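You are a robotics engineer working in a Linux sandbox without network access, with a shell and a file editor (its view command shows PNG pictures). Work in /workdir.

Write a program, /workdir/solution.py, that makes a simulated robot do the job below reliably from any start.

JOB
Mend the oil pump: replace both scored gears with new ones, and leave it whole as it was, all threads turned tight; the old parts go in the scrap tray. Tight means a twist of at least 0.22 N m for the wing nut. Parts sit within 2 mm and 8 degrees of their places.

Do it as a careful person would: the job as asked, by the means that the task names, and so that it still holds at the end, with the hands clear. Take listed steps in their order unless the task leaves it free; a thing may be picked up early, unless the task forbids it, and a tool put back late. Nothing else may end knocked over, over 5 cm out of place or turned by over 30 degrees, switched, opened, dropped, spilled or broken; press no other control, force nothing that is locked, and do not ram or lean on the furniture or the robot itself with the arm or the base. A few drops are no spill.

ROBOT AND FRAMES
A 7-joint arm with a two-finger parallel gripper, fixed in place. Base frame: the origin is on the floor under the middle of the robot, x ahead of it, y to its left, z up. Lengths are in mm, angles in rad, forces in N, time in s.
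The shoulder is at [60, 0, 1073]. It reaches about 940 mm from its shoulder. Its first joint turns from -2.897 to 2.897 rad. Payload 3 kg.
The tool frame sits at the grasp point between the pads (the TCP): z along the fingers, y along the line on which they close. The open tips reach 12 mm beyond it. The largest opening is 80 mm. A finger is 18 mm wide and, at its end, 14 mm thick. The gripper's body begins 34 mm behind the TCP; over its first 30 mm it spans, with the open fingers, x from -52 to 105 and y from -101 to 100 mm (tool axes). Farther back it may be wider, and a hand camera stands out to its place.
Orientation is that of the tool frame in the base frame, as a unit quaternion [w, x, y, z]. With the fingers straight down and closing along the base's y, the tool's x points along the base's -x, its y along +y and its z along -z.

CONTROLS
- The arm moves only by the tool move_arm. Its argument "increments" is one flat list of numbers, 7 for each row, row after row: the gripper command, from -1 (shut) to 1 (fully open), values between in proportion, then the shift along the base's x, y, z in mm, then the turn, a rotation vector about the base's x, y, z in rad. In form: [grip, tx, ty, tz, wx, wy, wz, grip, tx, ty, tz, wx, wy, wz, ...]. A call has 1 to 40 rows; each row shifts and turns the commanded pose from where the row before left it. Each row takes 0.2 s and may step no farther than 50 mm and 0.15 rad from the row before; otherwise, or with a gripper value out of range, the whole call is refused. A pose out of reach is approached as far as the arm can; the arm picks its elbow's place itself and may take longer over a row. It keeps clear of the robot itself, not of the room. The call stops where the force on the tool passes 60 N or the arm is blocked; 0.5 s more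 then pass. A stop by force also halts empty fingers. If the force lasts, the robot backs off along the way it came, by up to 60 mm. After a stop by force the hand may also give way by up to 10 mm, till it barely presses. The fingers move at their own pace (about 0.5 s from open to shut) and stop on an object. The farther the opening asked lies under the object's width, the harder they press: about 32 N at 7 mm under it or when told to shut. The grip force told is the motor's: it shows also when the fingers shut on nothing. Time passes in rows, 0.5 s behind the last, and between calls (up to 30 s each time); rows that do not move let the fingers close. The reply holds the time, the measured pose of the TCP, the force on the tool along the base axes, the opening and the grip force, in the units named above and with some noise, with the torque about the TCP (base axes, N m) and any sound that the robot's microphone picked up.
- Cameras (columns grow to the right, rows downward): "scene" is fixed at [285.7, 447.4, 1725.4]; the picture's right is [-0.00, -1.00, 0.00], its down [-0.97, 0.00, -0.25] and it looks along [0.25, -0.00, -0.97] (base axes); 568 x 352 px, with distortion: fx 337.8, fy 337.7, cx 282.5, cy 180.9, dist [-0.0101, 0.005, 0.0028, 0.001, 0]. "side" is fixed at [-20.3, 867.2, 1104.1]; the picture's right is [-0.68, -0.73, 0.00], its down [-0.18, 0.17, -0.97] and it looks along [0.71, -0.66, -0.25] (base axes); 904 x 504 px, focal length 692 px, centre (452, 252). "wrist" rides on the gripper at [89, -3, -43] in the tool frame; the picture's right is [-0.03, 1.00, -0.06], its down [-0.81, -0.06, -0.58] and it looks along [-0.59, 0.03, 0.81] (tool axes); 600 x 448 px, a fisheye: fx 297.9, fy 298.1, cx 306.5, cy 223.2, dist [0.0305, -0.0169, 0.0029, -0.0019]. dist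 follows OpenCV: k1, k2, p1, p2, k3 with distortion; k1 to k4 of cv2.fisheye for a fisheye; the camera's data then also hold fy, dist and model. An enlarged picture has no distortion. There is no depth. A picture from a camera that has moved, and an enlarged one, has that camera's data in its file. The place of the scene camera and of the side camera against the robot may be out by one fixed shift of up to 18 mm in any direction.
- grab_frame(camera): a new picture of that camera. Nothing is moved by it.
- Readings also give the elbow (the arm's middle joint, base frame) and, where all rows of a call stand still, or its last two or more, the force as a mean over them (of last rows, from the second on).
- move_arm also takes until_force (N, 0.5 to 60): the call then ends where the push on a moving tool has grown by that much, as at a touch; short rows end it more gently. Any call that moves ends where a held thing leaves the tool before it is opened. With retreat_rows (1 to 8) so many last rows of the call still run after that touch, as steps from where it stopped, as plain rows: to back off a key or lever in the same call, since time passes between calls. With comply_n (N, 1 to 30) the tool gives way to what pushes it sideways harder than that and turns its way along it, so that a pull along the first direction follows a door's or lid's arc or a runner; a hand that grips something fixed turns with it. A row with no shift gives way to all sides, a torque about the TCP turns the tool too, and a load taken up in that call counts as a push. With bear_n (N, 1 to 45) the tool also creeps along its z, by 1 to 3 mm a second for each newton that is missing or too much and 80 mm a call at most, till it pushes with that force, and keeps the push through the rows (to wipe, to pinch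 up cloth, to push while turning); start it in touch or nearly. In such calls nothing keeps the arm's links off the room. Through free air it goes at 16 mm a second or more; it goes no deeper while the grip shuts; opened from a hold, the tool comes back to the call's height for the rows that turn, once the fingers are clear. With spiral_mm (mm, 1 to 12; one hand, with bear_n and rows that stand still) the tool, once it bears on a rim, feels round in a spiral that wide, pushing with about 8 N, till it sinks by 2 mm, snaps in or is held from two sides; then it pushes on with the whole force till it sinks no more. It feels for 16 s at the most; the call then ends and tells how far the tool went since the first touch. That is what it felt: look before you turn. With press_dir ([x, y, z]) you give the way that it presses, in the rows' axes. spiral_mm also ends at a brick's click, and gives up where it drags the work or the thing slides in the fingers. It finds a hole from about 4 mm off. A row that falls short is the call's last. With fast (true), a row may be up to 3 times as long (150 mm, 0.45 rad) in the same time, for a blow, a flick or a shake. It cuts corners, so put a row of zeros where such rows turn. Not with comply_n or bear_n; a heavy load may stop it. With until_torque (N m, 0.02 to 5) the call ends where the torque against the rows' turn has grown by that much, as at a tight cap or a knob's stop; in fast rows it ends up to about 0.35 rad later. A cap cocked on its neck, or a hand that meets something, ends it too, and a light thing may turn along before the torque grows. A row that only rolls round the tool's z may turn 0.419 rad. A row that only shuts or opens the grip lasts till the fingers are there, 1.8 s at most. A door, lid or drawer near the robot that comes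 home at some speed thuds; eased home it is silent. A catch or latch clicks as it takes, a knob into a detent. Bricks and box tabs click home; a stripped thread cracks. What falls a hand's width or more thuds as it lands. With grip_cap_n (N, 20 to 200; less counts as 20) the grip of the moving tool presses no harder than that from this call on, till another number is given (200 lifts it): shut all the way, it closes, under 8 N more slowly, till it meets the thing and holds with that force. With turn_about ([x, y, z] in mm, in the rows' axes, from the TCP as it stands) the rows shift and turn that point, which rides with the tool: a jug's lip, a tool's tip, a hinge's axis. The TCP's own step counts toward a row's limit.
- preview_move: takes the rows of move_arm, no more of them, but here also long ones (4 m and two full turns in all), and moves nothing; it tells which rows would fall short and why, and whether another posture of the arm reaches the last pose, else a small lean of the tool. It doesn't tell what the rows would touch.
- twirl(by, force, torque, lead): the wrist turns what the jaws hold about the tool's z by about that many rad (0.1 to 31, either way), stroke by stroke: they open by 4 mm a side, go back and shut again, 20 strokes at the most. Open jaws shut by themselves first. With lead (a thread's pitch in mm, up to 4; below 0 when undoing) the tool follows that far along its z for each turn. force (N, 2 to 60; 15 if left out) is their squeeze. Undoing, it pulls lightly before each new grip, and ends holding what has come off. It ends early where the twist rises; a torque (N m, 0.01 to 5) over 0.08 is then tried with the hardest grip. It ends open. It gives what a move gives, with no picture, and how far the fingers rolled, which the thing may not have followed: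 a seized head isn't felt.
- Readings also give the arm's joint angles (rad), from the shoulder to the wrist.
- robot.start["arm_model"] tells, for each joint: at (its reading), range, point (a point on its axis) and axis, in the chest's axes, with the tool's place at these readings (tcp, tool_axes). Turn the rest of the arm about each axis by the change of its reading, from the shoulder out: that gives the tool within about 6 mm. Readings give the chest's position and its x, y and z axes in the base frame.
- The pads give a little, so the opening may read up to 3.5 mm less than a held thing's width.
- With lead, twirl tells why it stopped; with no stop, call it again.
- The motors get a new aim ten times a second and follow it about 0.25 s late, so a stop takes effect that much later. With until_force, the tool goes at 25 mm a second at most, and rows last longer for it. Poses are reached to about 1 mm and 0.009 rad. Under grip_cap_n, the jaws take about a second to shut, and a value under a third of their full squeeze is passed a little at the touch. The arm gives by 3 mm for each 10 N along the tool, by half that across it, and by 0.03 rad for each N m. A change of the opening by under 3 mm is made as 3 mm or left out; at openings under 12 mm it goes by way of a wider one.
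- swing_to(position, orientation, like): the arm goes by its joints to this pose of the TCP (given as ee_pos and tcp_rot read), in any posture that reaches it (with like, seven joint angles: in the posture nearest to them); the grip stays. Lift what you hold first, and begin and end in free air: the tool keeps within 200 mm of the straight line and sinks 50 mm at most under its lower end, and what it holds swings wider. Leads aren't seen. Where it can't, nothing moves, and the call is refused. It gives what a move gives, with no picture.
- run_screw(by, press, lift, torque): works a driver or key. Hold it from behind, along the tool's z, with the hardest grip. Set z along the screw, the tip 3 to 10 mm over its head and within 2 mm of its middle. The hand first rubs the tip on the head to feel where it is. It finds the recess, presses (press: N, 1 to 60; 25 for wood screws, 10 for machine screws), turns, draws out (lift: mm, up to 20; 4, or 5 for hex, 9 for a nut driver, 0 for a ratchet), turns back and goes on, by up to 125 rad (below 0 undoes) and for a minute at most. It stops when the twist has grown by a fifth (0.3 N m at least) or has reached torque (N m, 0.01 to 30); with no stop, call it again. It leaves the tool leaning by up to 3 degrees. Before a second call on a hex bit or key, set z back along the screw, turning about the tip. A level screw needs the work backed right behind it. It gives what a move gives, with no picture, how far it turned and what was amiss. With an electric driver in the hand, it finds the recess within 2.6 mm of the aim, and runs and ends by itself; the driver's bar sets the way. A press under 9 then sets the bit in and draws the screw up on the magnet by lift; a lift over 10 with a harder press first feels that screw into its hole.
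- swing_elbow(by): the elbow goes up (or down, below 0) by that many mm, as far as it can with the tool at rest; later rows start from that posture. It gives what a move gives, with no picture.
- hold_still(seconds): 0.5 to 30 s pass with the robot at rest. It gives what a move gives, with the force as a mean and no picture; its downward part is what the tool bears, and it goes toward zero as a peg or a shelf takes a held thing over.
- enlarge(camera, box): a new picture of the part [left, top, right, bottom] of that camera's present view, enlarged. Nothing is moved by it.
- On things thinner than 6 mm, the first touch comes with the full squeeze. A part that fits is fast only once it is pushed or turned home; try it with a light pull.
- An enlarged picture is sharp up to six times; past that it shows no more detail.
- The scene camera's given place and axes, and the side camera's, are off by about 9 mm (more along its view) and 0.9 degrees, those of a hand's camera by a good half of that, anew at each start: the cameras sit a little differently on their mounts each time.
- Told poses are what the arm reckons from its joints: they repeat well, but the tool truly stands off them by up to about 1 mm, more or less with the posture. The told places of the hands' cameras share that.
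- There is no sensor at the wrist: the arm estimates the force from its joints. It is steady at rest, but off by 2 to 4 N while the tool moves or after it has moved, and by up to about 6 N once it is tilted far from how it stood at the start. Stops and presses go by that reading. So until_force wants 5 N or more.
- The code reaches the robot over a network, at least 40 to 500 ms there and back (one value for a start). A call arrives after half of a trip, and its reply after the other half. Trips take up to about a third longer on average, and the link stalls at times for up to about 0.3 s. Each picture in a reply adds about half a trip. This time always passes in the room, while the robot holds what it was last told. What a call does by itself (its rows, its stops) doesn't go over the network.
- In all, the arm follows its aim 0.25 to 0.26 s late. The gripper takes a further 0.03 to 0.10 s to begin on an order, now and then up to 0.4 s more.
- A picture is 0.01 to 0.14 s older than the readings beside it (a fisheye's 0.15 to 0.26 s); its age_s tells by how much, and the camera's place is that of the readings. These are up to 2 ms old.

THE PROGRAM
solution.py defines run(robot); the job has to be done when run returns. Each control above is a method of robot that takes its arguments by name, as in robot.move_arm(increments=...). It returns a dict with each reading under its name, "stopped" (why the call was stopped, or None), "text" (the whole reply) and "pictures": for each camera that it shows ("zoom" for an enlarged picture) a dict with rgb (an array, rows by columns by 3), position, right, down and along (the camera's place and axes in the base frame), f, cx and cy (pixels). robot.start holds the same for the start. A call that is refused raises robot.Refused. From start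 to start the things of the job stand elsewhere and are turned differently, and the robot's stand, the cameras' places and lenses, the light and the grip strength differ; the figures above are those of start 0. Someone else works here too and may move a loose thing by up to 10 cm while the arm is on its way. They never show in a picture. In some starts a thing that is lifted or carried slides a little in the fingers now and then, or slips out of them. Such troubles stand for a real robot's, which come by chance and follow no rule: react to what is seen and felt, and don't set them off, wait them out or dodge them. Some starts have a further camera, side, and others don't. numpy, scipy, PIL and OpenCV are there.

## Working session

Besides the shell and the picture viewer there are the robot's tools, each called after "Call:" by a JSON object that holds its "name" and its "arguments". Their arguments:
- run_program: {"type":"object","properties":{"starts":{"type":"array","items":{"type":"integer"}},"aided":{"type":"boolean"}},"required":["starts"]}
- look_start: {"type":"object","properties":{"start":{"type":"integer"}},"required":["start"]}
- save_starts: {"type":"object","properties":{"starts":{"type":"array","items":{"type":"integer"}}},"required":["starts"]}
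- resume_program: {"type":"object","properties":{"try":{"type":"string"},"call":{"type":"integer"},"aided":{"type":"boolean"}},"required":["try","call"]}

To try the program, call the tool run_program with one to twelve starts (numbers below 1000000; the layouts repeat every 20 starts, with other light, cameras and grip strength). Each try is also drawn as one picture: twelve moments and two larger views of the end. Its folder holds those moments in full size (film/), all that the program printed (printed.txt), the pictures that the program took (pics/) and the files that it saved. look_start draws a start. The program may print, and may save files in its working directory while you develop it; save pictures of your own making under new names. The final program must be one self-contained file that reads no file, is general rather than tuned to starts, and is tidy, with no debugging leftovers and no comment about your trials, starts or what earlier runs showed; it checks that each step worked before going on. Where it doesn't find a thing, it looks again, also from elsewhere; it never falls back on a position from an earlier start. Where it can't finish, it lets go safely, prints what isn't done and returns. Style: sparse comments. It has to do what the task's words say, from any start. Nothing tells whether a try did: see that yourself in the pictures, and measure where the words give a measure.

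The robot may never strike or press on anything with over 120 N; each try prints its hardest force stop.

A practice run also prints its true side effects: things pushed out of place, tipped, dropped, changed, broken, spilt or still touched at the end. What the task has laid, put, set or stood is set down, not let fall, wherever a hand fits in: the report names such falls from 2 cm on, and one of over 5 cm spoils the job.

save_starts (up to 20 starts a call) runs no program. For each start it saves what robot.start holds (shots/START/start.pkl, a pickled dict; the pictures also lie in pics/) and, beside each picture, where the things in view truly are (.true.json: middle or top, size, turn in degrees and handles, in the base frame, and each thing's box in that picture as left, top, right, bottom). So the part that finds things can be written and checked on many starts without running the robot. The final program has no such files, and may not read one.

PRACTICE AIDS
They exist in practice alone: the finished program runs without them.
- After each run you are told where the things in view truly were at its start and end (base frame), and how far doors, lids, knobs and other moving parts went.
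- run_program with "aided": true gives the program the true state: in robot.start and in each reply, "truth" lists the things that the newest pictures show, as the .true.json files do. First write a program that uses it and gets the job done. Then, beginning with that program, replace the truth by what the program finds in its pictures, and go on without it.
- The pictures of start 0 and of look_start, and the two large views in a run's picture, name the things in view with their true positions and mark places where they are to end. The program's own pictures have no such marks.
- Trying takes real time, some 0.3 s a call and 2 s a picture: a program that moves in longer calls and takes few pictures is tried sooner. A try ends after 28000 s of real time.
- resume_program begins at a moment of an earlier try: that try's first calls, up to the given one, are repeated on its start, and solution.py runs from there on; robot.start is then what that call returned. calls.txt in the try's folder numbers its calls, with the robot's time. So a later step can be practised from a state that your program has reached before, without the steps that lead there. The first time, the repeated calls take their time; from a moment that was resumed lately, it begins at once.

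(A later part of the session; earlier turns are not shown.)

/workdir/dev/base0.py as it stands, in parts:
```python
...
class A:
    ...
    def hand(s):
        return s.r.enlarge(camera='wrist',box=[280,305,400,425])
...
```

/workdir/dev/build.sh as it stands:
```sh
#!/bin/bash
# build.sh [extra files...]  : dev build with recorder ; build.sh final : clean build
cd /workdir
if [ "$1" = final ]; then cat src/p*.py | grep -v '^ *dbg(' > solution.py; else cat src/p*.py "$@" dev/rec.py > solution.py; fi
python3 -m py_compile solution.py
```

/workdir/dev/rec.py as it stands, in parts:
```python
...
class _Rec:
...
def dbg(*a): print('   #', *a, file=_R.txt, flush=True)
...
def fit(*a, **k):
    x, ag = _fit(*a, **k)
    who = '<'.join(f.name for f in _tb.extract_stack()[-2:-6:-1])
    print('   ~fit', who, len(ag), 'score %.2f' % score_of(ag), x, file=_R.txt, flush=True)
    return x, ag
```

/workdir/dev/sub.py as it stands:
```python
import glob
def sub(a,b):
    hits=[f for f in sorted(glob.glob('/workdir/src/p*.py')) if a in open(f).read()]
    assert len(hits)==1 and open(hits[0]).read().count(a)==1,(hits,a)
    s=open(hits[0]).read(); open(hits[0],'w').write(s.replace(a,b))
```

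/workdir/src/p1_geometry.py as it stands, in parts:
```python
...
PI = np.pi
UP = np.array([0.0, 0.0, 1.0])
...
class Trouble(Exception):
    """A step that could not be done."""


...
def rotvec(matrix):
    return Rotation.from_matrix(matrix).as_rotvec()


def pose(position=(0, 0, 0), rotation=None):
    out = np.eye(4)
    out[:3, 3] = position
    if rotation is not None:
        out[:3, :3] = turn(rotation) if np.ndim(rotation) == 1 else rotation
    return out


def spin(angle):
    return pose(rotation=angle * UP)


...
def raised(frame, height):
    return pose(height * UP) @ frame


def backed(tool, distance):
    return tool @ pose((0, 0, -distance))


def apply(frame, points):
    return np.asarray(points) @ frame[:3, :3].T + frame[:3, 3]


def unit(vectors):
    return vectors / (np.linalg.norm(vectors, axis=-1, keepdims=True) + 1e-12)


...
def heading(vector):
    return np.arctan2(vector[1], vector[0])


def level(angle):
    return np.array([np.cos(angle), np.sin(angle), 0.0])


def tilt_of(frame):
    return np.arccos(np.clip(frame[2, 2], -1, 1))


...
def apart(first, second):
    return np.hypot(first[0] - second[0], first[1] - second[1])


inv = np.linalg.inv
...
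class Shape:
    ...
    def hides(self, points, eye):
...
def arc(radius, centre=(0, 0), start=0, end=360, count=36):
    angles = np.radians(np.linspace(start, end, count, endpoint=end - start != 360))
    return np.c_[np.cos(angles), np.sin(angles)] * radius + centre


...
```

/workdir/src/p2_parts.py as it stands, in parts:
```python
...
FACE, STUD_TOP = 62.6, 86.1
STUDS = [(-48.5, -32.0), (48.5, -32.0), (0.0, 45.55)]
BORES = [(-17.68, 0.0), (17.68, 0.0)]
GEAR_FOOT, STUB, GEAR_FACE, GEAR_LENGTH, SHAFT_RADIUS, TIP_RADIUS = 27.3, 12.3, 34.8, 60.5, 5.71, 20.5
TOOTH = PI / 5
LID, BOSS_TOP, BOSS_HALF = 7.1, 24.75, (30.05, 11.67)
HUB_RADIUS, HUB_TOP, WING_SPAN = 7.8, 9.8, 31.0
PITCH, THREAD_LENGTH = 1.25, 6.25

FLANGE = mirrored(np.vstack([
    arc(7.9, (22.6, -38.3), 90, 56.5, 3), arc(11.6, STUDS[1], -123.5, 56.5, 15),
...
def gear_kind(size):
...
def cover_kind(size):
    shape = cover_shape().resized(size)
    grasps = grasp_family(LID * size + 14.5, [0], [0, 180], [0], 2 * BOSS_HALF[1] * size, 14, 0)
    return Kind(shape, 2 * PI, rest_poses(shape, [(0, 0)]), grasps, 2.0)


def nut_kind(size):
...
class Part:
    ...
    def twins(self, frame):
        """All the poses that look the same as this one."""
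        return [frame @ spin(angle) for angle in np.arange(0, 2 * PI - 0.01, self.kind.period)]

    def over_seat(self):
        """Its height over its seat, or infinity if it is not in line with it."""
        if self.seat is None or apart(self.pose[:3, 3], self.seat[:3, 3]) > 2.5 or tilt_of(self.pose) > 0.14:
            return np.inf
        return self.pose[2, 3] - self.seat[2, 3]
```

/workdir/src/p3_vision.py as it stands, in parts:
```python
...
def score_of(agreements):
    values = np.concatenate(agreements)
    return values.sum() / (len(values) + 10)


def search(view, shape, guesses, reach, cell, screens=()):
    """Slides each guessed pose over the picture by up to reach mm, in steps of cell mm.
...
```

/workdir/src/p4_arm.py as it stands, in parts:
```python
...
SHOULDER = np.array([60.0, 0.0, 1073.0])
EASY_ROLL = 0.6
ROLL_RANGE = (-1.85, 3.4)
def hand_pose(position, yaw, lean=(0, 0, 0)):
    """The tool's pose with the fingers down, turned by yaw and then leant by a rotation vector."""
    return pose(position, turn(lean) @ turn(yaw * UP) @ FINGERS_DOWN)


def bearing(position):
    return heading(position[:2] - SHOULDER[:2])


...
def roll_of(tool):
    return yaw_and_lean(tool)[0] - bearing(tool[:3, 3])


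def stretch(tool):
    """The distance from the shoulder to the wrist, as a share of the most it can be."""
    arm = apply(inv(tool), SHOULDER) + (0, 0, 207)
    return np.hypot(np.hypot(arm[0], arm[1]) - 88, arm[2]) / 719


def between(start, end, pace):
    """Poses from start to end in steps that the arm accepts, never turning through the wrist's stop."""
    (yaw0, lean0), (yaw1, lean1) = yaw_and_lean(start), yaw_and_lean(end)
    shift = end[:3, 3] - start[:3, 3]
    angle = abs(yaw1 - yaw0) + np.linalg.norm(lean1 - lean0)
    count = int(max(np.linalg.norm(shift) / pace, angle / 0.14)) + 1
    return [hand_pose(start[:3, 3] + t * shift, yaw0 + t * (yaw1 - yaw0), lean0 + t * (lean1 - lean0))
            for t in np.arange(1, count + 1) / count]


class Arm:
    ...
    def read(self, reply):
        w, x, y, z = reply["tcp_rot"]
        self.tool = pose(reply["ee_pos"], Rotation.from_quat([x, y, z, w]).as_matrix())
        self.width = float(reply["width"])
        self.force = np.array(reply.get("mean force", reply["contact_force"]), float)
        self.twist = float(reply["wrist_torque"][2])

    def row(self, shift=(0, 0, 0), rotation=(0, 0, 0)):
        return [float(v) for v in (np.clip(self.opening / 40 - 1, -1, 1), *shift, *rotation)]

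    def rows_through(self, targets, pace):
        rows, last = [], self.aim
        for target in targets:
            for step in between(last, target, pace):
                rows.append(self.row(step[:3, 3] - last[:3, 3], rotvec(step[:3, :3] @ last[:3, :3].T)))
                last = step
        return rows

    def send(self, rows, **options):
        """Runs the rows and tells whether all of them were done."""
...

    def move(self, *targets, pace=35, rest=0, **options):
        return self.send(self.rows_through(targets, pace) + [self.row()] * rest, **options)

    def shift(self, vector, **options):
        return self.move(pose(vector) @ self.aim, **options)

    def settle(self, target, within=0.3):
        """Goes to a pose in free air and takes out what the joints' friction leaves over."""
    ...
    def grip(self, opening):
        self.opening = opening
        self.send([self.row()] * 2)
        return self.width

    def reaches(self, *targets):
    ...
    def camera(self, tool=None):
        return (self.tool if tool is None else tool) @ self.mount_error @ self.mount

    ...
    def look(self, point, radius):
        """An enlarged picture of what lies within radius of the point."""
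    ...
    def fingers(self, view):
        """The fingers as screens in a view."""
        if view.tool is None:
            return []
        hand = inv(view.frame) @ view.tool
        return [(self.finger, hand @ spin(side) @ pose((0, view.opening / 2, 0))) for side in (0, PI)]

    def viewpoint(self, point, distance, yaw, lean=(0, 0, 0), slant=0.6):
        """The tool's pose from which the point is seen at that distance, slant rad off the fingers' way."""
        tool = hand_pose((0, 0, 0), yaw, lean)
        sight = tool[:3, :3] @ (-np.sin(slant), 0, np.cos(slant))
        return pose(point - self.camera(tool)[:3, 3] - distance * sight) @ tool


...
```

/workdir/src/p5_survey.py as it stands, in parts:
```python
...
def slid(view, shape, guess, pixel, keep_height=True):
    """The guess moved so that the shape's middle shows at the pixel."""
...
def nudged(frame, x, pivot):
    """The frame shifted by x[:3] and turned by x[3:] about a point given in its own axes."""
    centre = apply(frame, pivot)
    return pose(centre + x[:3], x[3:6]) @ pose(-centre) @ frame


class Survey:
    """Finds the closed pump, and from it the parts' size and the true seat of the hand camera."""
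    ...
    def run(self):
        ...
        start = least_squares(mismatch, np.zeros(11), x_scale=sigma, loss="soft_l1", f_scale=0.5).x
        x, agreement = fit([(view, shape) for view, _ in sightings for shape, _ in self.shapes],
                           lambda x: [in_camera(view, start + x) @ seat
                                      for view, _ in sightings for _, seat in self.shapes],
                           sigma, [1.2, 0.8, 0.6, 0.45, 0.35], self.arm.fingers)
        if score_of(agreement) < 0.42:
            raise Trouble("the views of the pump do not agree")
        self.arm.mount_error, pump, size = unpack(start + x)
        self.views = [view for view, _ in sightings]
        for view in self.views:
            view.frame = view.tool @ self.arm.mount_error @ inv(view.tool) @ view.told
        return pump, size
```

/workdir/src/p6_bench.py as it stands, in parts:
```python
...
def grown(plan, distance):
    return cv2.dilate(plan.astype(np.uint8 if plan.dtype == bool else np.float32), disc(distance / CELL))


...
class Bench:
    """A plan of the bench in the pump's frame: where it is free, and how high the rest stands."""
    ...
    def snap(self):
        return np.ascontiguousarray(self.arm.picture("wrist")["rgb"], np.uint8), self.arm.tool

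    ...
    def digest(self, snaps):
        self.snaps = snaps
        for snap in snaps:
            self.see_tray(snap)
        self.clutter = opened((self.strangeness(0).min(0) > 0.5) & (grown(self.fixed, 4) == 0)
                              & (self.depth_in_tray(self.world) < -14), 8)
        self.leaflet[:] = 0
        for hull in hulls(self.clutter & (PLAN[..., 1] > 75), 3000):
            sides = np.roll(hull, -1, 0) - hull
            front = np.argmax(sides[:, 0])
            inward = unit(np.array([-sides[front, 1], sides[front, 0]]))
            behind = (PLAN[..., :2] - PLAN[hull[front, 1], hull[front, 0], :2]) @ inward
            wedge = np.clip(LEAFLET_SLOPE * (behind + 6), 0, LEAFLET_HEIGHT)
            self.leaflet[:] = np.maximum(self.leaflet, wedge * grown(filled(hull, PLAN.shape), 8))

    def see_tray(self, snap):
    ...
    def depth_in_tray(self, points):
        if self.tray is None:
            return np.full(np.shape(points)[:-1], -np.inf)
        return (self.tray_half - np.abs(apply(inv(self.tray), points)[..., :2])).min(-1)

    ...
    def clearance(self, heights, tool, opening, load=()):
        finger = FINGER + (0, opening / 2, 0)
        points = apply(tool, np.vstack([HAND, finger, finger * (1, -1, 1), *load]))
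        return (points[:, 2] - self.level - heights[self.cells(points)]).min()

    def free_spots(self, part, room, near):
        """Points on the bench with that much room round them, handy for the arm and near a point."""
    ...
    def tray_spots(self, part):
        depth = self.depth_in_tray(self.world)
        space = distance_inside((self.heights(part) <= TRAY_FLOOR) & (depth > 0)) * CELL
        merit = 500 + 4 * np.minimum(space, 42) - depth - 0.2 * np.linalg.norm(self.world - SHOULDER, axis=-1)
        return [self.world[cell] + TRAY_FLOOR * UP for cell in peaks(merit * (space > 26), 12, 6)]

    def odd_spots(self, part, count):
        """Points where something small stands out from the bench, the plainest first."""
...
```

View /workdir/v/a.png

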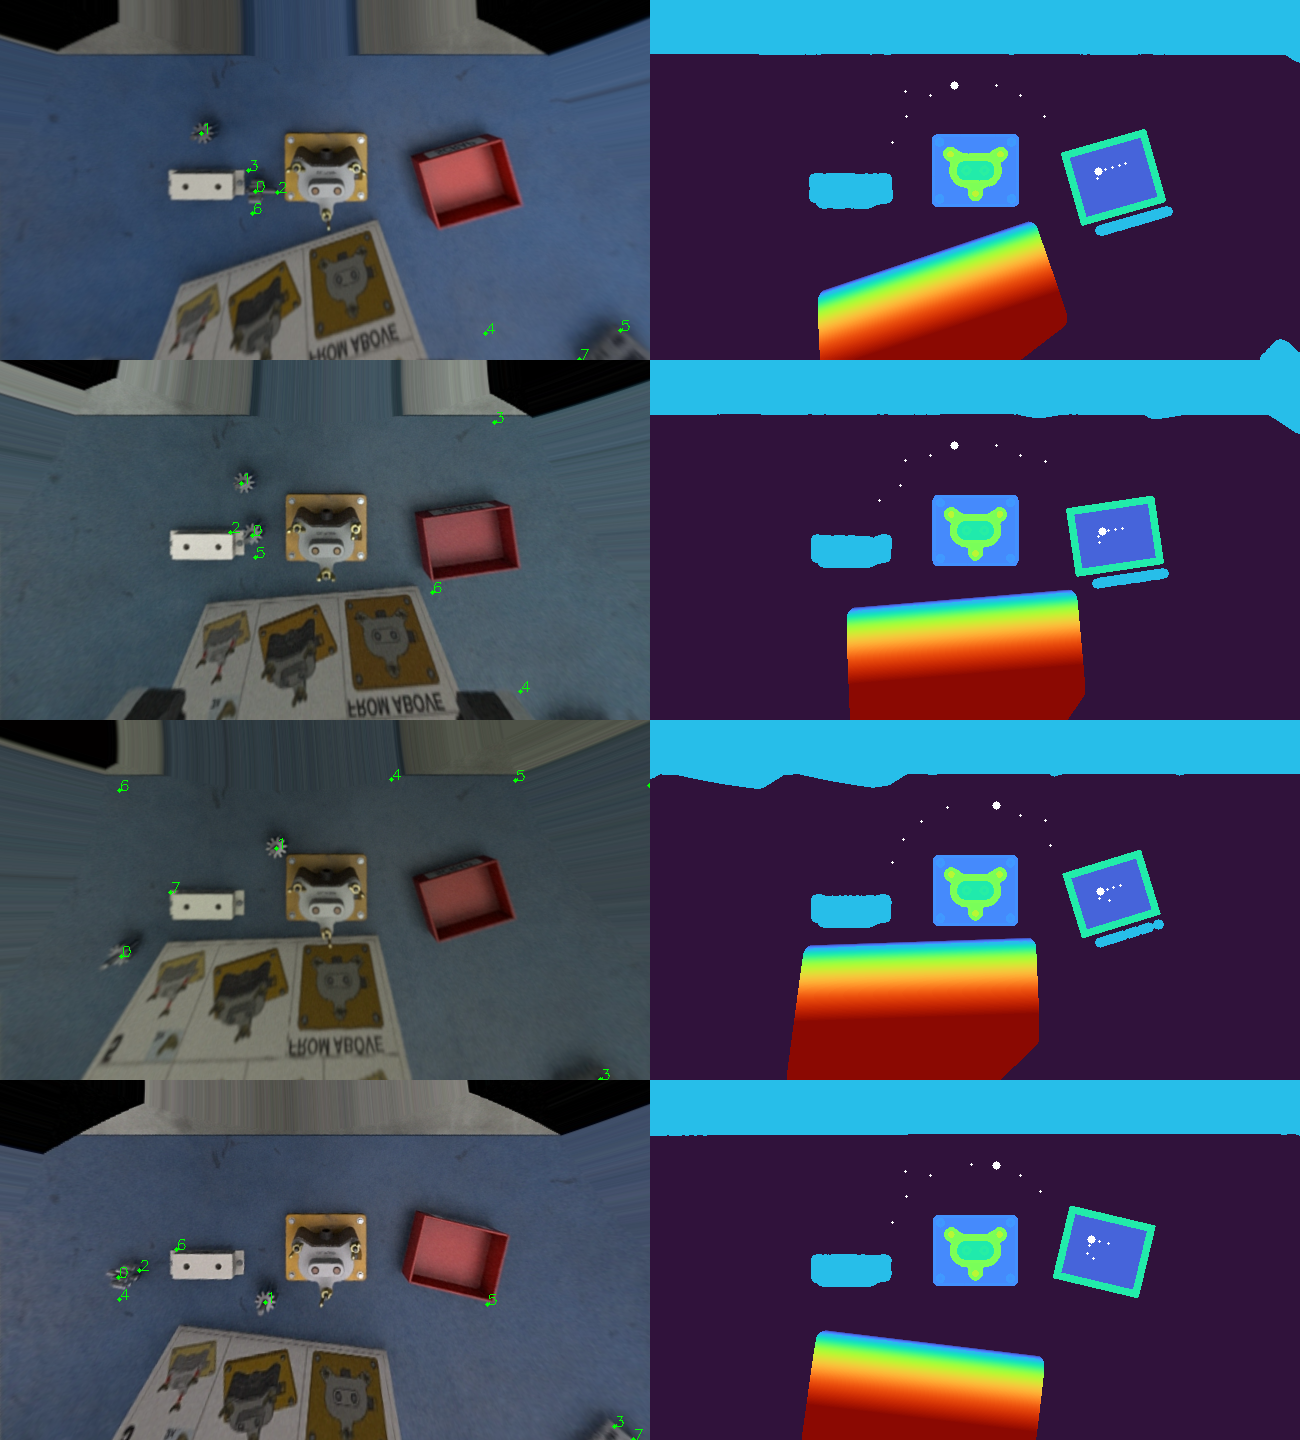

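```bash
cd /workdir && python3 - <<'E'
exec(open('dev/sub.py').read())
sub("(self.depth_in_tray(self.world) < -14), 8)","(self.depth_in_tray(self.world) < -25), 8)")
sub('''    """A step that could not be done."""
''','''    """A step that cannot be done."""


class Mishap(Trouble):
    """Something went otherwise than planned; the step can be tried again."""
''')
E
cat > src/p7_handling.py <<'E'

# ---------------------------------------------------------------- moving about

Option = namedtuple("Option", "cost tool opening choice")


class Pilot:
    """Picks poses that the arm can take and gets it there clear of the things on the bench."""

    def __init__(self, arm, bench):
        self.arm, self.bench = arm, bench
        self.held, self.in_hand = None, None

    def choose(self, options, part=None, margin=0.0, most_lean=1.05):
        """The best option that is in reach and leaves the hand clear, or None."""
        ranked = []
        for option in options:
            lean = PI - tilt_of(option.tool)
            if lean < most_lean and stretch(option.tool) < 0.99:
                roll = roll_of(option.tool)
                if ROLL_RANGE[0] < roll < ROLL_RANGE[1]:
                    effort = 0.8 * lean + 0.1 * abs(roll - 0.3) + 12 * max(stretch(option.tool) - 0.96, 0)
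                    ranked.append((option.cost + effort, option))
        ranked.sort(key=lambda item: item[0])
        for clutter in (True, False):
            heights = grown(self.bench.heights(part, clutter), margin)
            roomy = grown(heights, 5)
            clear = ((cost + 0.4 * (self.bench.clearance(roomy, option.tool, option.opening) < margin), option)
                     for cost, option in ranked
                     if all(self.bench.clearance(heights, backed(option.tool, back), option.opening) > margin
                            for back in (0, 15, APPROACH)))
            for _, option in sorted(itertools.islice(clear, 25), key=lambda item: item[0]):
                if self.arm.reaches(raised(option.tool, 60), option.tool):
                    return option
        return None

    def travel(self, target):
        """Up, across and down to the target, no higher than is needed."""
        arm, start = self.arm, self.arm.aim
        heights = grown(self.bench.heights(self.held), 12)
        load = [apply(self.in_hand, self.held.shape.corners)] if self.held else []
        needed = [step[2, 3] + 14 - self.bench.clearance(heights, step, arm.width, load)
                  for step in [start] + between(start, target, 10)]
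        low = max(*needed, min(start[2, 3], target[2, 3]))
        way = [raised(end, max(low - end[2, 3], 0)) for end in (start, target)] + [target]
        rows = []
        for leg, pace in zip(zip([start] + way, way), (20, 35, 20)):
            if not np.allclose(*leg, atol=1e-3):
                rows += arm.rows_between(*leg, pace) + [arm.row()]
        done = arm.send(rows + [arm.row()])
        self.check_hold()
        if not done:
            raise Mishap("the arm was stopped on its way")

    def check_hold(self):
        if self.held:
            self.held.pose = self.arm.tool @ self.in_hand
            if self.arm.width < 1.2:
                part, self.held = self.held, None
                raise Mishap(f"the {part.name} slipped out of the fingers")

    def scan(self):
        arm, pump = self.arm, self.bench.pump
        snaps = []
        for x in (-270, 0, 270):
            for y in (-30, -80, -130):
                station = arm.viewpoint(apply(pump, (x, y, 0)), 420, heading(pump[:3, 1]), slant=0.4)
                if stretch(station) < 0.97:
                    break
            self.travel(station)
            snaps.append(self.bench.snap())
        self.bench.digest(snaps)


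# ---------------------------------------------------------------- finding the parts

GOOD_FIT = 0.45


class Finder:
    def __init__(self, pilot):
        self.pilot, self.arm, self.bench = pilot, pilot.arm, pilot.bench

    def others(self, part):
        return [(self.bench.housing, self.bench.pump)] + [
            (other.shape, other.pose) for other in self.bench.parts if other is not part and other.pose is not None]

    def screens(self, part, view):
        back = inv(view.frame)
        return self.arm.fingers(view) + [(shape, back @ frame) for shape, frame in self.others(part)]

    def inspect(self, part, point, radius, earlier=()):
        """Goes where the point shows well, from another side than in the earlier views, and looks."""
        arm, ahead = self.arm, bearing(point)
        sides = [unit(view.frame[:3, 3] - point) for view in earlier]
        marks = point + np.c_[arc(8, count=6), np.full(6, 6)]
        options = []
        for distance, roll, lean in itertools.product((170, 230, 320), (-1.3, -0.6, 0.1, 0.8, 1.5), (0, 0.35, 0.6)):
            distance = max(distance, 2.4 * radius)
            tool = arm.viewpoint(point, distance, ahead + roll, -lean * level(ahead + PI / 2), slant=0.5)
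            eye = arm.camera(tool)[:3, 3]
            hidden = np.any([shape.hides(apply(inv(frame), marks), apply(inv(frame), eye))
                             for shape, frame in self.others(part)], 0).mean()
            alike = sum(max(0.8 - np.linalg.norm(unit(eye - point) - side), 0) for side in sides)
            options.append(Option(distance / 150 + 3 * hidden + 3 * alike + 0.2 * abs(roll - roll_of(arm.aim)),
                                  tool, arm.width, None))
        best = self.pilot.choose(options, self.pilot.held, margin=14)
        if best is None:
            raise Mishap(f"there is no place from which to look at the {part.name}")
        self.pilot.travel(best.tool)
        return arm.look(point, radius)

    def refine(self, part, guess, views, sigma=(5, 5, 2, 0.05, 0.05, 0.1), spreads=(1.5, 1, 0.7, 0.5, 0.35)):
        middle = part.shape.middle
        x, agreement = fit([(view, part.shape) for view in views],
                           lambda x: [inv(view.frame) @ nudged(guess, x, middle) for view in views],
                           sigma, spreads, lambda view: self.screens(part, view))
        return score_of(agreement), nudged(guess, x, middle)

    def spot(self, part, view, guesses, reach):
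        """The best of the guesses after sliding and fitting them, with its score."""
        found = search(view, part.shape, guesses, reach, part.kind.cell, self.screens(part, view))
        return max((self.refine(part, slid(view, part.shape, guess, pixel), [view])
                    for _, guess, pixel in found[:3 if len(found) < 40 else 10]), key=lambda item: item[0])

    def confirm(self, part, view, guesses, reach):
        """Tells whether the part is there in this view and in a second one; notes its pose if so."""
        score, found = self.spot(part, view, guesses, reach)
        middle = apply(found, part.shape.middle)
        dbg("spot", part.name, round(score, 2), middle, np.degrees(tilt_of(found)).round(1))
        taken = any(other is not part and other.kind is part.kind and other.pose is not None
                    and np.linalg.norm(other.middle - middle) < 12 for other in self.bench.parts)
        if score < GOOD_FIT or taken:
            return False
        views = [view, self.inspect(part, middle, part.shape.radius + 14, [view])]
        score, found = self.refine(part, found, views, (5, 5, 5, 0.1, 0.1, 0.1), (2.5, 1.5, 1, 0.7, 0.5, 0.35))
        dbg("confirm", part.name, round(score, 2), apply(inv(self.bench.pump), found[:3, 3]), np.degrees(tilt_of(found)).round(1), np.degrees(heading((inv(self.bench.pump) @ found)[:3, 0])).round(1))
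        if score > GOOD_FIT:
            part.pose, self.views = found, views
        return score > GOOD_FIT

    def is_at(self, part, place):
        view = self.inspect(part, apply(place, part.shape.middle), part.shape.radius + 22)
        span = min(part.kind.period, PI if part.shape.radius < 50 else 0.3)
        turns = np.arange(-span / 2, span / 2, 3.5 / part.shape.radius)
        return self.confirm(part, view, [place @ spin(angle) for angle in turns], 12)

    def lies_near(self, part, point):
        view = self.inspect(part, point + 15 * UP, part.shape.radius + 50)
        step = 3.5 * np.sqrt(part.kind.cell) / part.shape.radius
        guesses = [pose(point, angle * UP) @ rest for rest in part.kind.rests
                   for angle in np.arange(0, 2 * PI if tilt_of(rest) > 0.1 else part.kind.period, step)]
        return self.confirm(part, view, guesses, 45)

    def locate(self, part):
        """Finds the part: where it was last known, at its seat, or else anywhere on the bench."""
        bench, last = self.bench, part.pose
        if last is not None:
            if self.is_at(part, last):
                return
            below = np.r_[part.middle[:2], bench.level]
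            if part.seat is not None and apart(below, part.seat[:3, 3]) < 40 and self.is_at(part, part.seat):
                return
            if self.lies_near(part, below):
                return
        self.pilot.scan()
        self.hunt(part)

    def hunt(self, part):
        for point in self.bench.odd_spots(part, 10):
            if apart(point, SHOULDER) < 1000 and self.lies_near(part, point):
                return
        raise Mishap(f"the {part.name} was not found")

    def check_in_hand(self):
        """Measures how the held part sits in the fingers."""
        arm, pilot, part = self.arm, self.pilot, self.pilot.held
        pilot.check_hold()
        view = arm.look(part.middle, part.shape.radius + 12)
        score, found = self.refine(part, part.pose, [view], (1, 1, 2, 0.02, 0.02, 0.05))
        if score < GOOD_FIT:
            raise Mishap(f"the {part.name} has moved in the fingers")
        dbg("in hand", part.name, round(score, 2), apply(inv(arm.tool) @ found, part.shape.middle) - apply(pilot.in_hand, part.shape.middle), np.degrees(rotvec((inv(arm.tool) @ found @ inv(pilot.in_hand))[:3, :3])))
        part.pose, pilot.in_hand = found, inv(arm.tool) @ found


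# ---------------------------------------------------------------- picking and placing

APPROACH = 32.0


class Hand:
    def __init__(self, finder):
        self.finder, self.pilot, self.arm, self.bench = finder, finder.pilot, finder.arm, finder.bench

    def grasp(self, part, grasps=None):
        """Closes the fingers on a part that has just been located."""
        arm, pilot = self.arm, self.pilot
        best = pilot.choose([Option(g.cost, part.pose @ g.frame, g.opening, g) for g in grasps or part.kind.grasps], part)
        if best is None:
            raise Mishap(f"the {part.name} cannot be gripped where it is")
        grasp = best.choice
        dbg("grasp", part.name, grasp.cost, np.degrees(PI - tilt_of(best.tool)).round(), roll_of(best.tool), stretch(best.tool))
        pilot.travel(backed(best.tool, APPROACH))
        arm.grip(grasp.opening)
        view = arm.look(part.middle, part.shape.radius + 12)
        if self.finder.refine(part, part.pose, [view])[0] < GOOD_FIT:
            raise Mishap(f"the {part.name} is no longer where it was")
        part.pose = self.finder.refine(part, part.pose, self.finder.views + [view])[1]
        self.close_on(part, grasp)
        pilot.held, pilot.in_hand = part, inv(grasp.frame)

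    def close_on(self, part, grasp):
        arm, tool = self.arm, part.pose @ grasp.frame
        arm.settle(backed(tool, 22), 0.7)
        if arm.move(tool, pace=5, until_force=12) and arm.settle(tool, 0.6) and abs(arm.grip(0) - grasp.width) < 3:
            return
        arm.grip(grasp.opening)
        arm.move(backed(tool, APPROACH), pace=10)
        raise Mishap(f"the fingers did not close on the {part.name} as they should")

    def lift(self, height):
        done = self.arm.shift(height * UP, pace=5, until_force=45)
        self.pilot.check_hold()
        if not done:
            raise Mishap(f"the {self.pilot.held.name} does not come up")

    def release(self):
        arm, pilot = self.arm, self.pilot
        pilot.check_hold()
        pilot.held = None
        arm.grip(arm.width + 10)
        arm.move(backed(arm.aim, APPROACH), pace=8)

    def touch_down(self, tool):
        """Lowers the hand to that pose or to a touch; returns by how much it stays above."""
        arm = self.arm
        if arm.aim[2, 3] < tool[2, 3] + 4 or arm.move(raised(tool, 3), pace=3, until_force=10):
            arm.move(raised(tool, -5), pace=1, until_force=7)
        self.pilot.check_hold()
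        return arm.tool[2, 3] - tool[2, 3]

    def laying(self, spots):
        """The best way to lay the held part on one of the spots: as upright as the hand allows."""
        part, to_tool = self.pilot.held, inv(self.pilot.in_hand)
        options = []
        for rest in part.kind.rests:
            for twin in part.twins(rest) if tilt_of(rest) > 0.1 else [rest]:
                if abs((twin @ to_tool)[2, 1]) < 0.45:
                    for (rank, spot), angle in itertools.product(enumerate(spots), np.arange(24) * PI / 12):
                        place = pose(spot, angle * UP) @ twin
                        options.append(Option(2 * tilt_of(rest) + 0.1 * rank, place @ to_tool,
                                              self.arm.width + 10, place))
        best = self.pilot.choose(options, part)
        if best is None:
            raise Mishap(f"there is no room to set the {part.name} down")
        dbg("laying", part.name, np.degrees(tilt_of(best.choice)).round(), np.degrees(PI - tilt_of(best.tool)).round(), roll_of(best.tool), stretch(best.tool))
        return best.choice

    def set_down(self, place, hover=15):
        pilot = self.pilot
        pilot.travel(raised(place, hover) @ inv(pilot.in_hand))
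        self.finder.check_in_hand()
        tool = place @ inv(pilot.in_hand)
        self.arm.move(raised(tool, hover))
        if self.touch_down(tool) > 3:
            self.arm.shift(hover * UP)
            raise Mishap(f"the {pilot.held.name} met something on its way down")
        self.release()

    def park(self):
        part = self.pilot.held
        self.set_down(self.laying(self.bench.free_spots(part, part.shape.radius / 2 + 55, part.middle)))

    def insert(self, seats, entry, slack, most_lean=0.55):
        """Lowers the held part onto one of the seats from entry mm above; False if the grip does not allow it."""
        arm, pilot, part = self.arm, self.pilot, self.pilot.held
        best = pilot.choose([Option(cost, seat @ inv(pilot.in_hand), arm.width + 10, seat) for cost, seat in seats],
                            part, most_lean=most_lean)
        if best is None:
            return False
        seat = best.choice
        pilot.travel(raised(best.tool, entry + 12))
        for x, y, angle in ((0, 0, 0), (0, 0, 0), (0, 0, 0.04), (0, 0, -0.04), (1.2, 0, 0), (-1.2, 0, 0), (0, 1.2, 0), (0, -1.2, 0)):
            self.finder.check_in_hand()
            tool = pose((x, y, 0)) @ seat @ spin(angle) @ inv(pilot.in_hand)
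            arm.settle(raised(tool, min(entry + 4, part.pose[2, 3] - seat[2, 3])))
            short = self.touch_down(tool)
            dbg("insert", part.name, short)
            if short < slack:
                return True
            arm.shift(5 * UP, pace=5, rest=2)
        arm.move(raised(tool, entry + 12), pace=5)
        raise Mishap(f"the {part.name} does not go into its place")

E
cat > src/p8_job.py <<'E'

# ---------------------------------------------------------------- wing nuts

TIGHT = 0.5


class Threads:
    """Turns wing nuts by half turns, holding them by the hub and rising clear of the cover in between."""

    def __init__(self, hand):
        self.hand, self.arm, self.pilot = hand, hand.arm, hand.pilot

    def take(self, nut, way):
        """Grips the nut with the wrist wound back for a stroke that way; returns the stroke's angle."""
        arm = self.arm
        end = EASY_ROLL + way * PI / 2
        roll = heading(nut.pose[:3, 0]) - bearing(nut.seat[:3, 3])
        angle = way * (0.6 + (way * (end - roll) - 0.6) % PI)
        nut.pose = pose((*nut.seat[:2, 3], nut.pose[2, 3]), (bearing(nut.seat[:3, 3]) + end - angle) * UP)
        grasp = nut.kind.grasps[0]
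        above = backed(nut.pose @ grasp.frame, 22)
        if apart(arm.aim[:3, 3], above[:3, 3]) > 5:
            self.pilot.travel(above)
            arm.grip(grasp.opening)
        self.hand.close_on(nut, grasp)
        return angle

    def stroke(self, nut, angle, step, **options):
        arm, before = self.arm, self.arm.tool
        count = int(abs(angle) / step) + 1
        done = arm.send([arm.row(PITCH * angle / (2 * PI) / count * UP, angle / count * UP)] * count, **options)
        turned = roll_of(arm.tool) - roll_of(before)
        nut.pose = raised(nut.pose, PITCH * turned / (2 * PI)) @ spin(turned)
        return done

    def let_go(self, nut):
        self.arm.opening = nut.kind.grasps[0].opening
        self.arm.send([self.arm.row(), self.arm.row(11 * UP), self.arm.row(11 * UP), self.arm.row()])

    def comes_off(self):
        """A light pull on the gripped nut."""
        arm, before = self.arm, self.arm.tool
        arm.shift(5 * UP, pace=2, rest=2)
        if arm.tool[2, 3] - before[2, 3] > 3.3:
            return True
        arm.shift(-5 * UP)
        return False

    def undo(self, nut):
        """Unscrews the nut and ends holding it."""
        for _ in range(24):
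            if not self.stroke(nut, self.take(nut, 1), 0.4):
                self.let_go(nut)
                raise Mishap("the hand was stopped while it turned a wing nut")
            dbg("undo", nut.over_seat())
            if nut.over_seat() > THREAD_LENGTH - 0.3 and self.comes_off():
                self.pilot.held, self.pilot.in_hand = nut, inv(nut.kind.grasps[0].frame)
                return
            self.let_go(nut)
        raise Mishap("a wing nut does not come off")

    def tighten(self, nut):
        arm = self.arm
        for _ in range(18):
            angle = self.take(nut, -1)
            near = nut.over_seat() < 1.1 * PITCH
            stopped = not self.stroke(nut, angle, 0.1 if near else 0.3, until_torque=0.4)
            dbg("tighten", nut.over_seat(), stopped, arm.twist)
            for _ in range(12 if stopped or abs(arm.twist) > 0.3 else 0):
                if abs(arm.twist) > TIGHT:
                    self.let_go(nut)
                    return
                self.stroke(nut, -0.07, 0.1)
            self.let_go(nut)
        raise Mishap("a wing nut does not get tight")


# ---------------------------------------------------------------- the job

class Job:
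    def __init__(self, robot):
        self.arm = Arm(robot)
        self.hand = None

    def look_round(self):
        survey = Survey(self.arm)
        pump, size = survey.run()
        dbg("RESULT", pump[:3, 3], np.degrees(heading(pump[:3, 0])), size)
        self.size = size
        self.bench = Bench(self.arm, pump, size)
        self.pilot = Pilot(self.arm, self.bench)
        self.finder = Finder(self.pilot)
        self.hand = Hand(self.finder)
        self.threads = Threads(self.hand)

        def seat(x, y, z, angle=0.0):
            return pump @ pose(size * np.array([x, y, z]), angle * UP)

        nut, gear = nut_kind(size), gear_kind(size)
        studs = [seat(*stud, FACE + LID) for stud in STUDS]
        bores = [seat(*bore, GEAR_FOOT, i * TOOTH / 2) for i, bore in enumerate(BORES)]
        self.cover = Part("cover", cover_kind(size), seat(0, 0, FACE), seat(0, 0, FACE))
        self.nuts = [Part("wing nut", nut, place, place) for place in studs]
        self.old = [Part("scored gear", gear, place, place) for place in bores]
        self.new = [Part("new gear", gear, None, place) for place in bores]
        self.bench.parts = [self.cover] + self.nuts + self.old + self.new
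        self.tight = set()
        self.arm.shift(120 * UP)
        self.pilot.scan()
        for part in self.new:
            self.finder.hunt(part)

    def take_off_nut(self, index):
        nut = self.nuts[index]
        self.finder.locate(nut)
        if apart(nut.middle, self.bench.pump[:3, 3]) > 130:
            return True
        if nut.over_seat() < 20:
            self.threads.undo(nut)
        else:
            self.hand.grasp(nut)
        self.hand.lift(16)
        self.hand.park()

    def take_off_cover(self):
        self.finder.locate(self.cover)
        if apart(self.cover.middle, self.bench.pump[:3, 3]) > 130:
            return True
        self.hand.grasp(self.cover)
        self.hand.lift(32)
        self.hand.park()

    def scrap_gear(self, index):
        gear, bench = self.old[index], self.bench
        self.finder.locate(gear)
        if bench.depth_in_tray(gear.middle) > 15:
            return True
        self.hand.grasp(gear)
        self.hand.lift(40)
        for _ in range(4):
            before = bench.tray[:3, 3]
            self.pilot.travel(self.arm.viewpoint(before + TRAY_RIM * UP, 180, bearing(before), slant=0.5))
            if not bench.see_tray(bench.snap()):
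                self.pilot.scan()
            elif apart(before, bench.tray[:3, 3]) < 15:
                break
        self.hand.set_down(self.hand.laying(bench.tray_spots(gear)), hover=45)

    def fit_gear(self, index):
        gear, mate = self.new[index], self.new[1 - index]
        self.finder.locate(gear)
        if gear.over_seat() < 1.5:
            return True
        if mate.over_seat() < 1.5:
            gear.seat = pose(gear.seat[:3, 3], (2 * heading(self.bench.pump[:3, 0]) + TOOTH / 2 - heading(mate.pose[:3, 0])) * UP)
        self.hand.grasp(gear)
        self.hand.lift(10)
        if not self.hand.insert([(0, seat) for seat in gear.twins(gear.seat)], (FACE - GEAR_FOOT) * self.size, 1.5):
            self.hand.park()
        else:
            self.hand.release()

    def fit_cover(self):
        cover = self.cover
        self.finder.locate(cover)
        if cover.over_seat() < 1.2:
            return True
        self.hand.grasp(cover)
        self.hand.lift(10)
        if not self.hand.insert([(0, cover.seat)], (GEAR_FOOT + GEAR_LENGTH - FACE) * self.size, 1.5):
            self.hand.park()
        else:
            self.hand.release()

    def fit_nut(self, index):
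        nut = self.nuts[index]
        self.finder.locate(nut)
        if nut in self.tight and nut.over_seat() < 1.2:
            return True
        if nut.over_seat() < THREAD_LENGTH + 3:
            self.threads.tighten(nut)
            self.tight.add(nut)
            return False
        self.hand.grasp(nut)
        self.hand.lift(10)
        start = raised(nut.seat, THREAD_LENGTH)
        if not self.hand.insert([(0, seat) for seat in nut.twins(start)], (STUD_TOP - FACE - LID) * self.size - THREAD_LENGTH, 2.5):
            self.hand.park()
        else:
            self.hand.release()

    def steps(self):
        return ([(f"take off wing nut {i + 1}", self.take_off_nut, i) for i in range(3)]
                + [("take off the cover", self.take_off_cover)]
                + [(f"put scored gear {i + 1} in the scrap tray", self.scrap_gear, i) for i in range(2)]
                + [(f"fit new gear {i + 1}", self.fit_gear, i) for i in range(2)]
                + [("put the cover back", self.fit_cover)]
                + [(f"fit and tighten wing nut {i + 1}", self.fit_nut, i) for i in range(3)])

    def run(self):
        self.look_round()
        self.todo = self.steps()
        self.work()

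    def work(self):
        while self.todo:
            name, step, *arguments = self.todo[0]
            dbg("STEP", name, checkpoint(self))
            for _ in range(5):
                if step(*arguments):
                    break
            else:
                raise Trouble(name)
            self.todo.pop(0)


def run(robot):
    Job(robot).run()
E
python3 - <<'E'
exec(open('dev/sub.py').read())
sub('''    def rows_through(self, targets, pace):
        rows, last = [], self.aim
        for target in targets:
            for step in between(last, target, pace):
                rows.append(self.row(step[:3, 3] - last[:3, 3], rotvec(step[:3, :3] @ last[:3, :3].T)))
                last = step
        return rows
''','''    def rows_between(self, start, end, pace):
        steps = [start] + between(start, end, pace)
        return [self.row(b[:3, 3] - a[:3, 3], rotvec(b[:3, :3] @ a[:3, :3].T)) for a, b in zip(steps, steps[1:])]
''')
sub('''    def move(self, *targets, pace=35, rest=0, **options):
        return self.send(self.rows_through(targets, pace) + [self.row()] * rest, **options)''','''    def move(self, target, pace=35, rest=0, **options):
        return self.send(self.rows_between(self.aim, target, pace) + [self.row()] * rest, **options)''')
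sub('''    count = int(max(np.linalg.norm(shift) / pace, angle / 0.14)) + 1''','''    only_roll = np.linalg.norm(shift) < 3 and np.linalg.norm(lean1 - lean0) < 1e-4
    count = int(max(np.linalg.norm(shift) / pace, angle / (0.4 if only_roll else 0.14))) + 1''')
sub('''        self.views = [view for view, _ in sightings]
        for view in self.views:
            view.frame = view.tool @ self.arm.mount_error @ inv(view.tool) @ view.told
        return pump, size
''','''        error = self.feel_height(pump, (FACE + BOSS_TOP) * size)
        self.arm.mount_error = pose((0, 0, -error)) @ self.arm.mount_error
        return raised(pump, error), size

    def feel_height(self, pump, top):
        """By how much the top of the cover stands higher than it was seen."""
        arm = self.arm
        touch = hand_pose(pump[:3, 3] + (top + FINGER_TIP) * UP, heading(pump[:3, 0]) + PI)
        arm.opening = 0
        arm.move(raised(touch, 50))
        arm.settle(raised(touch, 9), 0.7)
        if arm.move(raised(touch, -10), pace=0.8, until_force=7):
            raise Trouble("the pump is not where it was seen")
        error = arm.tool[2, 3] - touch[2, 3]
        dbg("height error", error)
        arm.move(raised(touch, 50))
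        return error
''')
sub('''PITCH, THREAD_LENGTH = 1.25, 6.25
''','''PITCH, THREAD_LENGTH = 1.25, 6.25
FINGER_TIP = 12.0
''')
E
cat >> dev/rec.py <<'E'
import io as _io, types as _ty
class _P(_pk.Pickler):
    def persistent_id(s, o):
        if isinstance(o, _Rec): return ('rec', '')
        if isinstance(o, (type, _ty.FunctionType)) and globals().get(getattr(o, '__name__', '')) is o and o.__module__ == _Rec.__module__: return ('g', o.__name__)
        if isinstance(o, View): return ('none', '')
def checkpoint(job):
    import gzip
    with gzip.open('job%04d.pkl.gz' % _R.n, 'wb', 1) as f: _P(f).dump(job)
    return _R.n
def restore(path, robot):
    import gzip
    class U(_pk.Unpickler):
        def persistent_load(s, p): return robot if p[0] == 'rec' else None if p[0] == 'none' else globals()[p[1]]
    return U(gzip.open(path)).load()
E
dev/build.sh
```

```text
(no output)
```

Call:
{"name": "run_program", "arguments": {"starts": [9,0]}}

```text
start 9: the program ran to its end; ended at 1611 s after 1112 calls; force stops 0; side effects: none; picture: runs/014_start9/film.png
truly, at the start (base frame, mm): new gear middle [411.0, 650.0, 762.0], turned 175.0 degrees; new gear middle [568.0, 492.0, 762.0], turned 22.0 degrees; pump cover middle [519.0, 356.0, 805.0], turned -49.0 degrees; wing nut middle [459.0, 367.0, 809.0], turned -49.0 degrees; wing nut middle [521.0, 296.0, 812.0], turned 56.0 degrees; wing nut middle [547.0, 381.0, 809.0], turned -49.0 degrees; scored gear middle [502.0, 365.0, 788.0], turned -49.0 degrees; scored gear middle [525.0, 339.0, 788.0], turned -31.0 degrees; scrap tray top [729.0, 183.0, 737.0], turned -45.0 degrees; scrap tray middle [729.0, 183.0, 751.0], turned -45.0 degrees
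truly, at the end (base frame, mm): new gear middle [525.0, 339.0, 788.0], turned -175.0 degrees; new gear middle [503.0, 364.0, 788.0], turned 23.0 degrees; pump cover middle [519.0, 356.0, 805.0], turned -49.0 degrees; wing nut middle [459.0, 367.0, 809.0], turned 49.0 degrees; wing nut middle [521.0, 296.0, 809.0], turned 60.0 degrees; wing nut middle [547.0, 381.0, 809.0], turned 61.0 degrees; scored gear middle [701.0, 199.0, 766.0], turned -105.0 degrees; scored gear middle [745.0, 153.0, 766.0], turned -60.0 degrees; scrap tray top [729.0, 183.0, 737.0], turned -45.0 degrees; leaflet middle [710.0, 595.0, 874.0], turned -52.0 degrees; scrap tray middle [729.0, 183.0, 751.0], turned -45.0 degrees

start 0: the program crashed; ended at 687 s after 481 calls; force stops 0; side effects: op idler is still touched; picture: runs/014_start0/film.png
truly, at the start (base frame, mm): new gear middle [400.0, 470.0, 771.0], turned 60.0 degrees; new gear middle [560.0, 467.0, 760.0], turned -137.0 degrees; pump cover middle [619.0, 347.0, 816.0], turned -49.0 degrees; wing nut middle [557.0, 358.0, 821.0], turned -49.0 degrees; wing nut middle [622.0, 283.0, 821.0], turned 151.0 degrees; wing nut middle [649.0, 373.0, 822.0], turned 23.0 degrees; scored gear middle [602.0, 356.0, 798.0], turned -49.0 degrees; scored gear middle [626.0, 328.0, 798.0], turned -31.0 degrees; scrap tray top [810.0, 146.0, 744.0], turned -65.0 degrees; scrap tray middle [810.0, 146.0, 758.0], turned -65.0 degrees
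truly, at the end (base frame, mm): new gear middle [400.0, 470.0, 771.0], turned 60.0 degrees; new gear middle [606.0, 361.0, 841.0], turned 10.0 degrees; pump cover middle [656.0, 71.0, 752.0], turned -150.0 degrees; wing nut middle [444.0, 385.0, 750.0], turned -76.0 degrees; wing nut middle [634.0, 168.0, 750.0], turned 31.0 degrees; wing nut middle [554.0, 177.0, 750.0], turned -150.0 degrees; scored gear middle [784.0, 159.0, 775.0], turned -90.0 degrees; scored gear middle [795.0, 97.0, 775.0], turned -45.0 degrees; leaflet middle [777.0, 571.0, 876.0], turned -68.0 degrees; scrap tray middle [811.0, 146.0, 758.0], turned -65.0 degrees
Traceback (most recent call last):
  File "solution.py", line 1591, in run
    try: _run(_R)
         ~~~~^^^^
  File "solution.py", line 1563, in run
    Job(robot).run()
    ~~~~~~~~~~~~~~^^
  File "solution.py", line 1548, in run
    self.work()
    ~~~~~~~~~^^
  File "solution.py", line 1555, in work
    if step(*arguments):
       ~~~~^^^^^^^^^^^^
  File "solution.py", line 1503, in fit_gear
    if not self.hand.insert([(0, seat) for seat in gear.twins(gear.seat)], (FACE - GEAR_FOOT) * self.size, 1.5):
           ~~~~~~~~~~~~~~~~^^^^^^^^^^^^^^^^^^^^^^^^^^^^^^^^^^^^^^^^^^^^^^^^^^^^^^^^^^^^^^^^^^^^^^^^^^^^^^^^^^^^
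  File "solution.py", line 1335, in insert
    self.finder.check_in_hand()
    ~~~~~~~~~~~~~~~~~~~~~~~~~^^
  File "solution.py", line 1232, in check_in_hand
    raise Mishap(f"the {part.name} has moved in the fingers")
<run_path>.Mishap: the new gear has moved in the fingers
```

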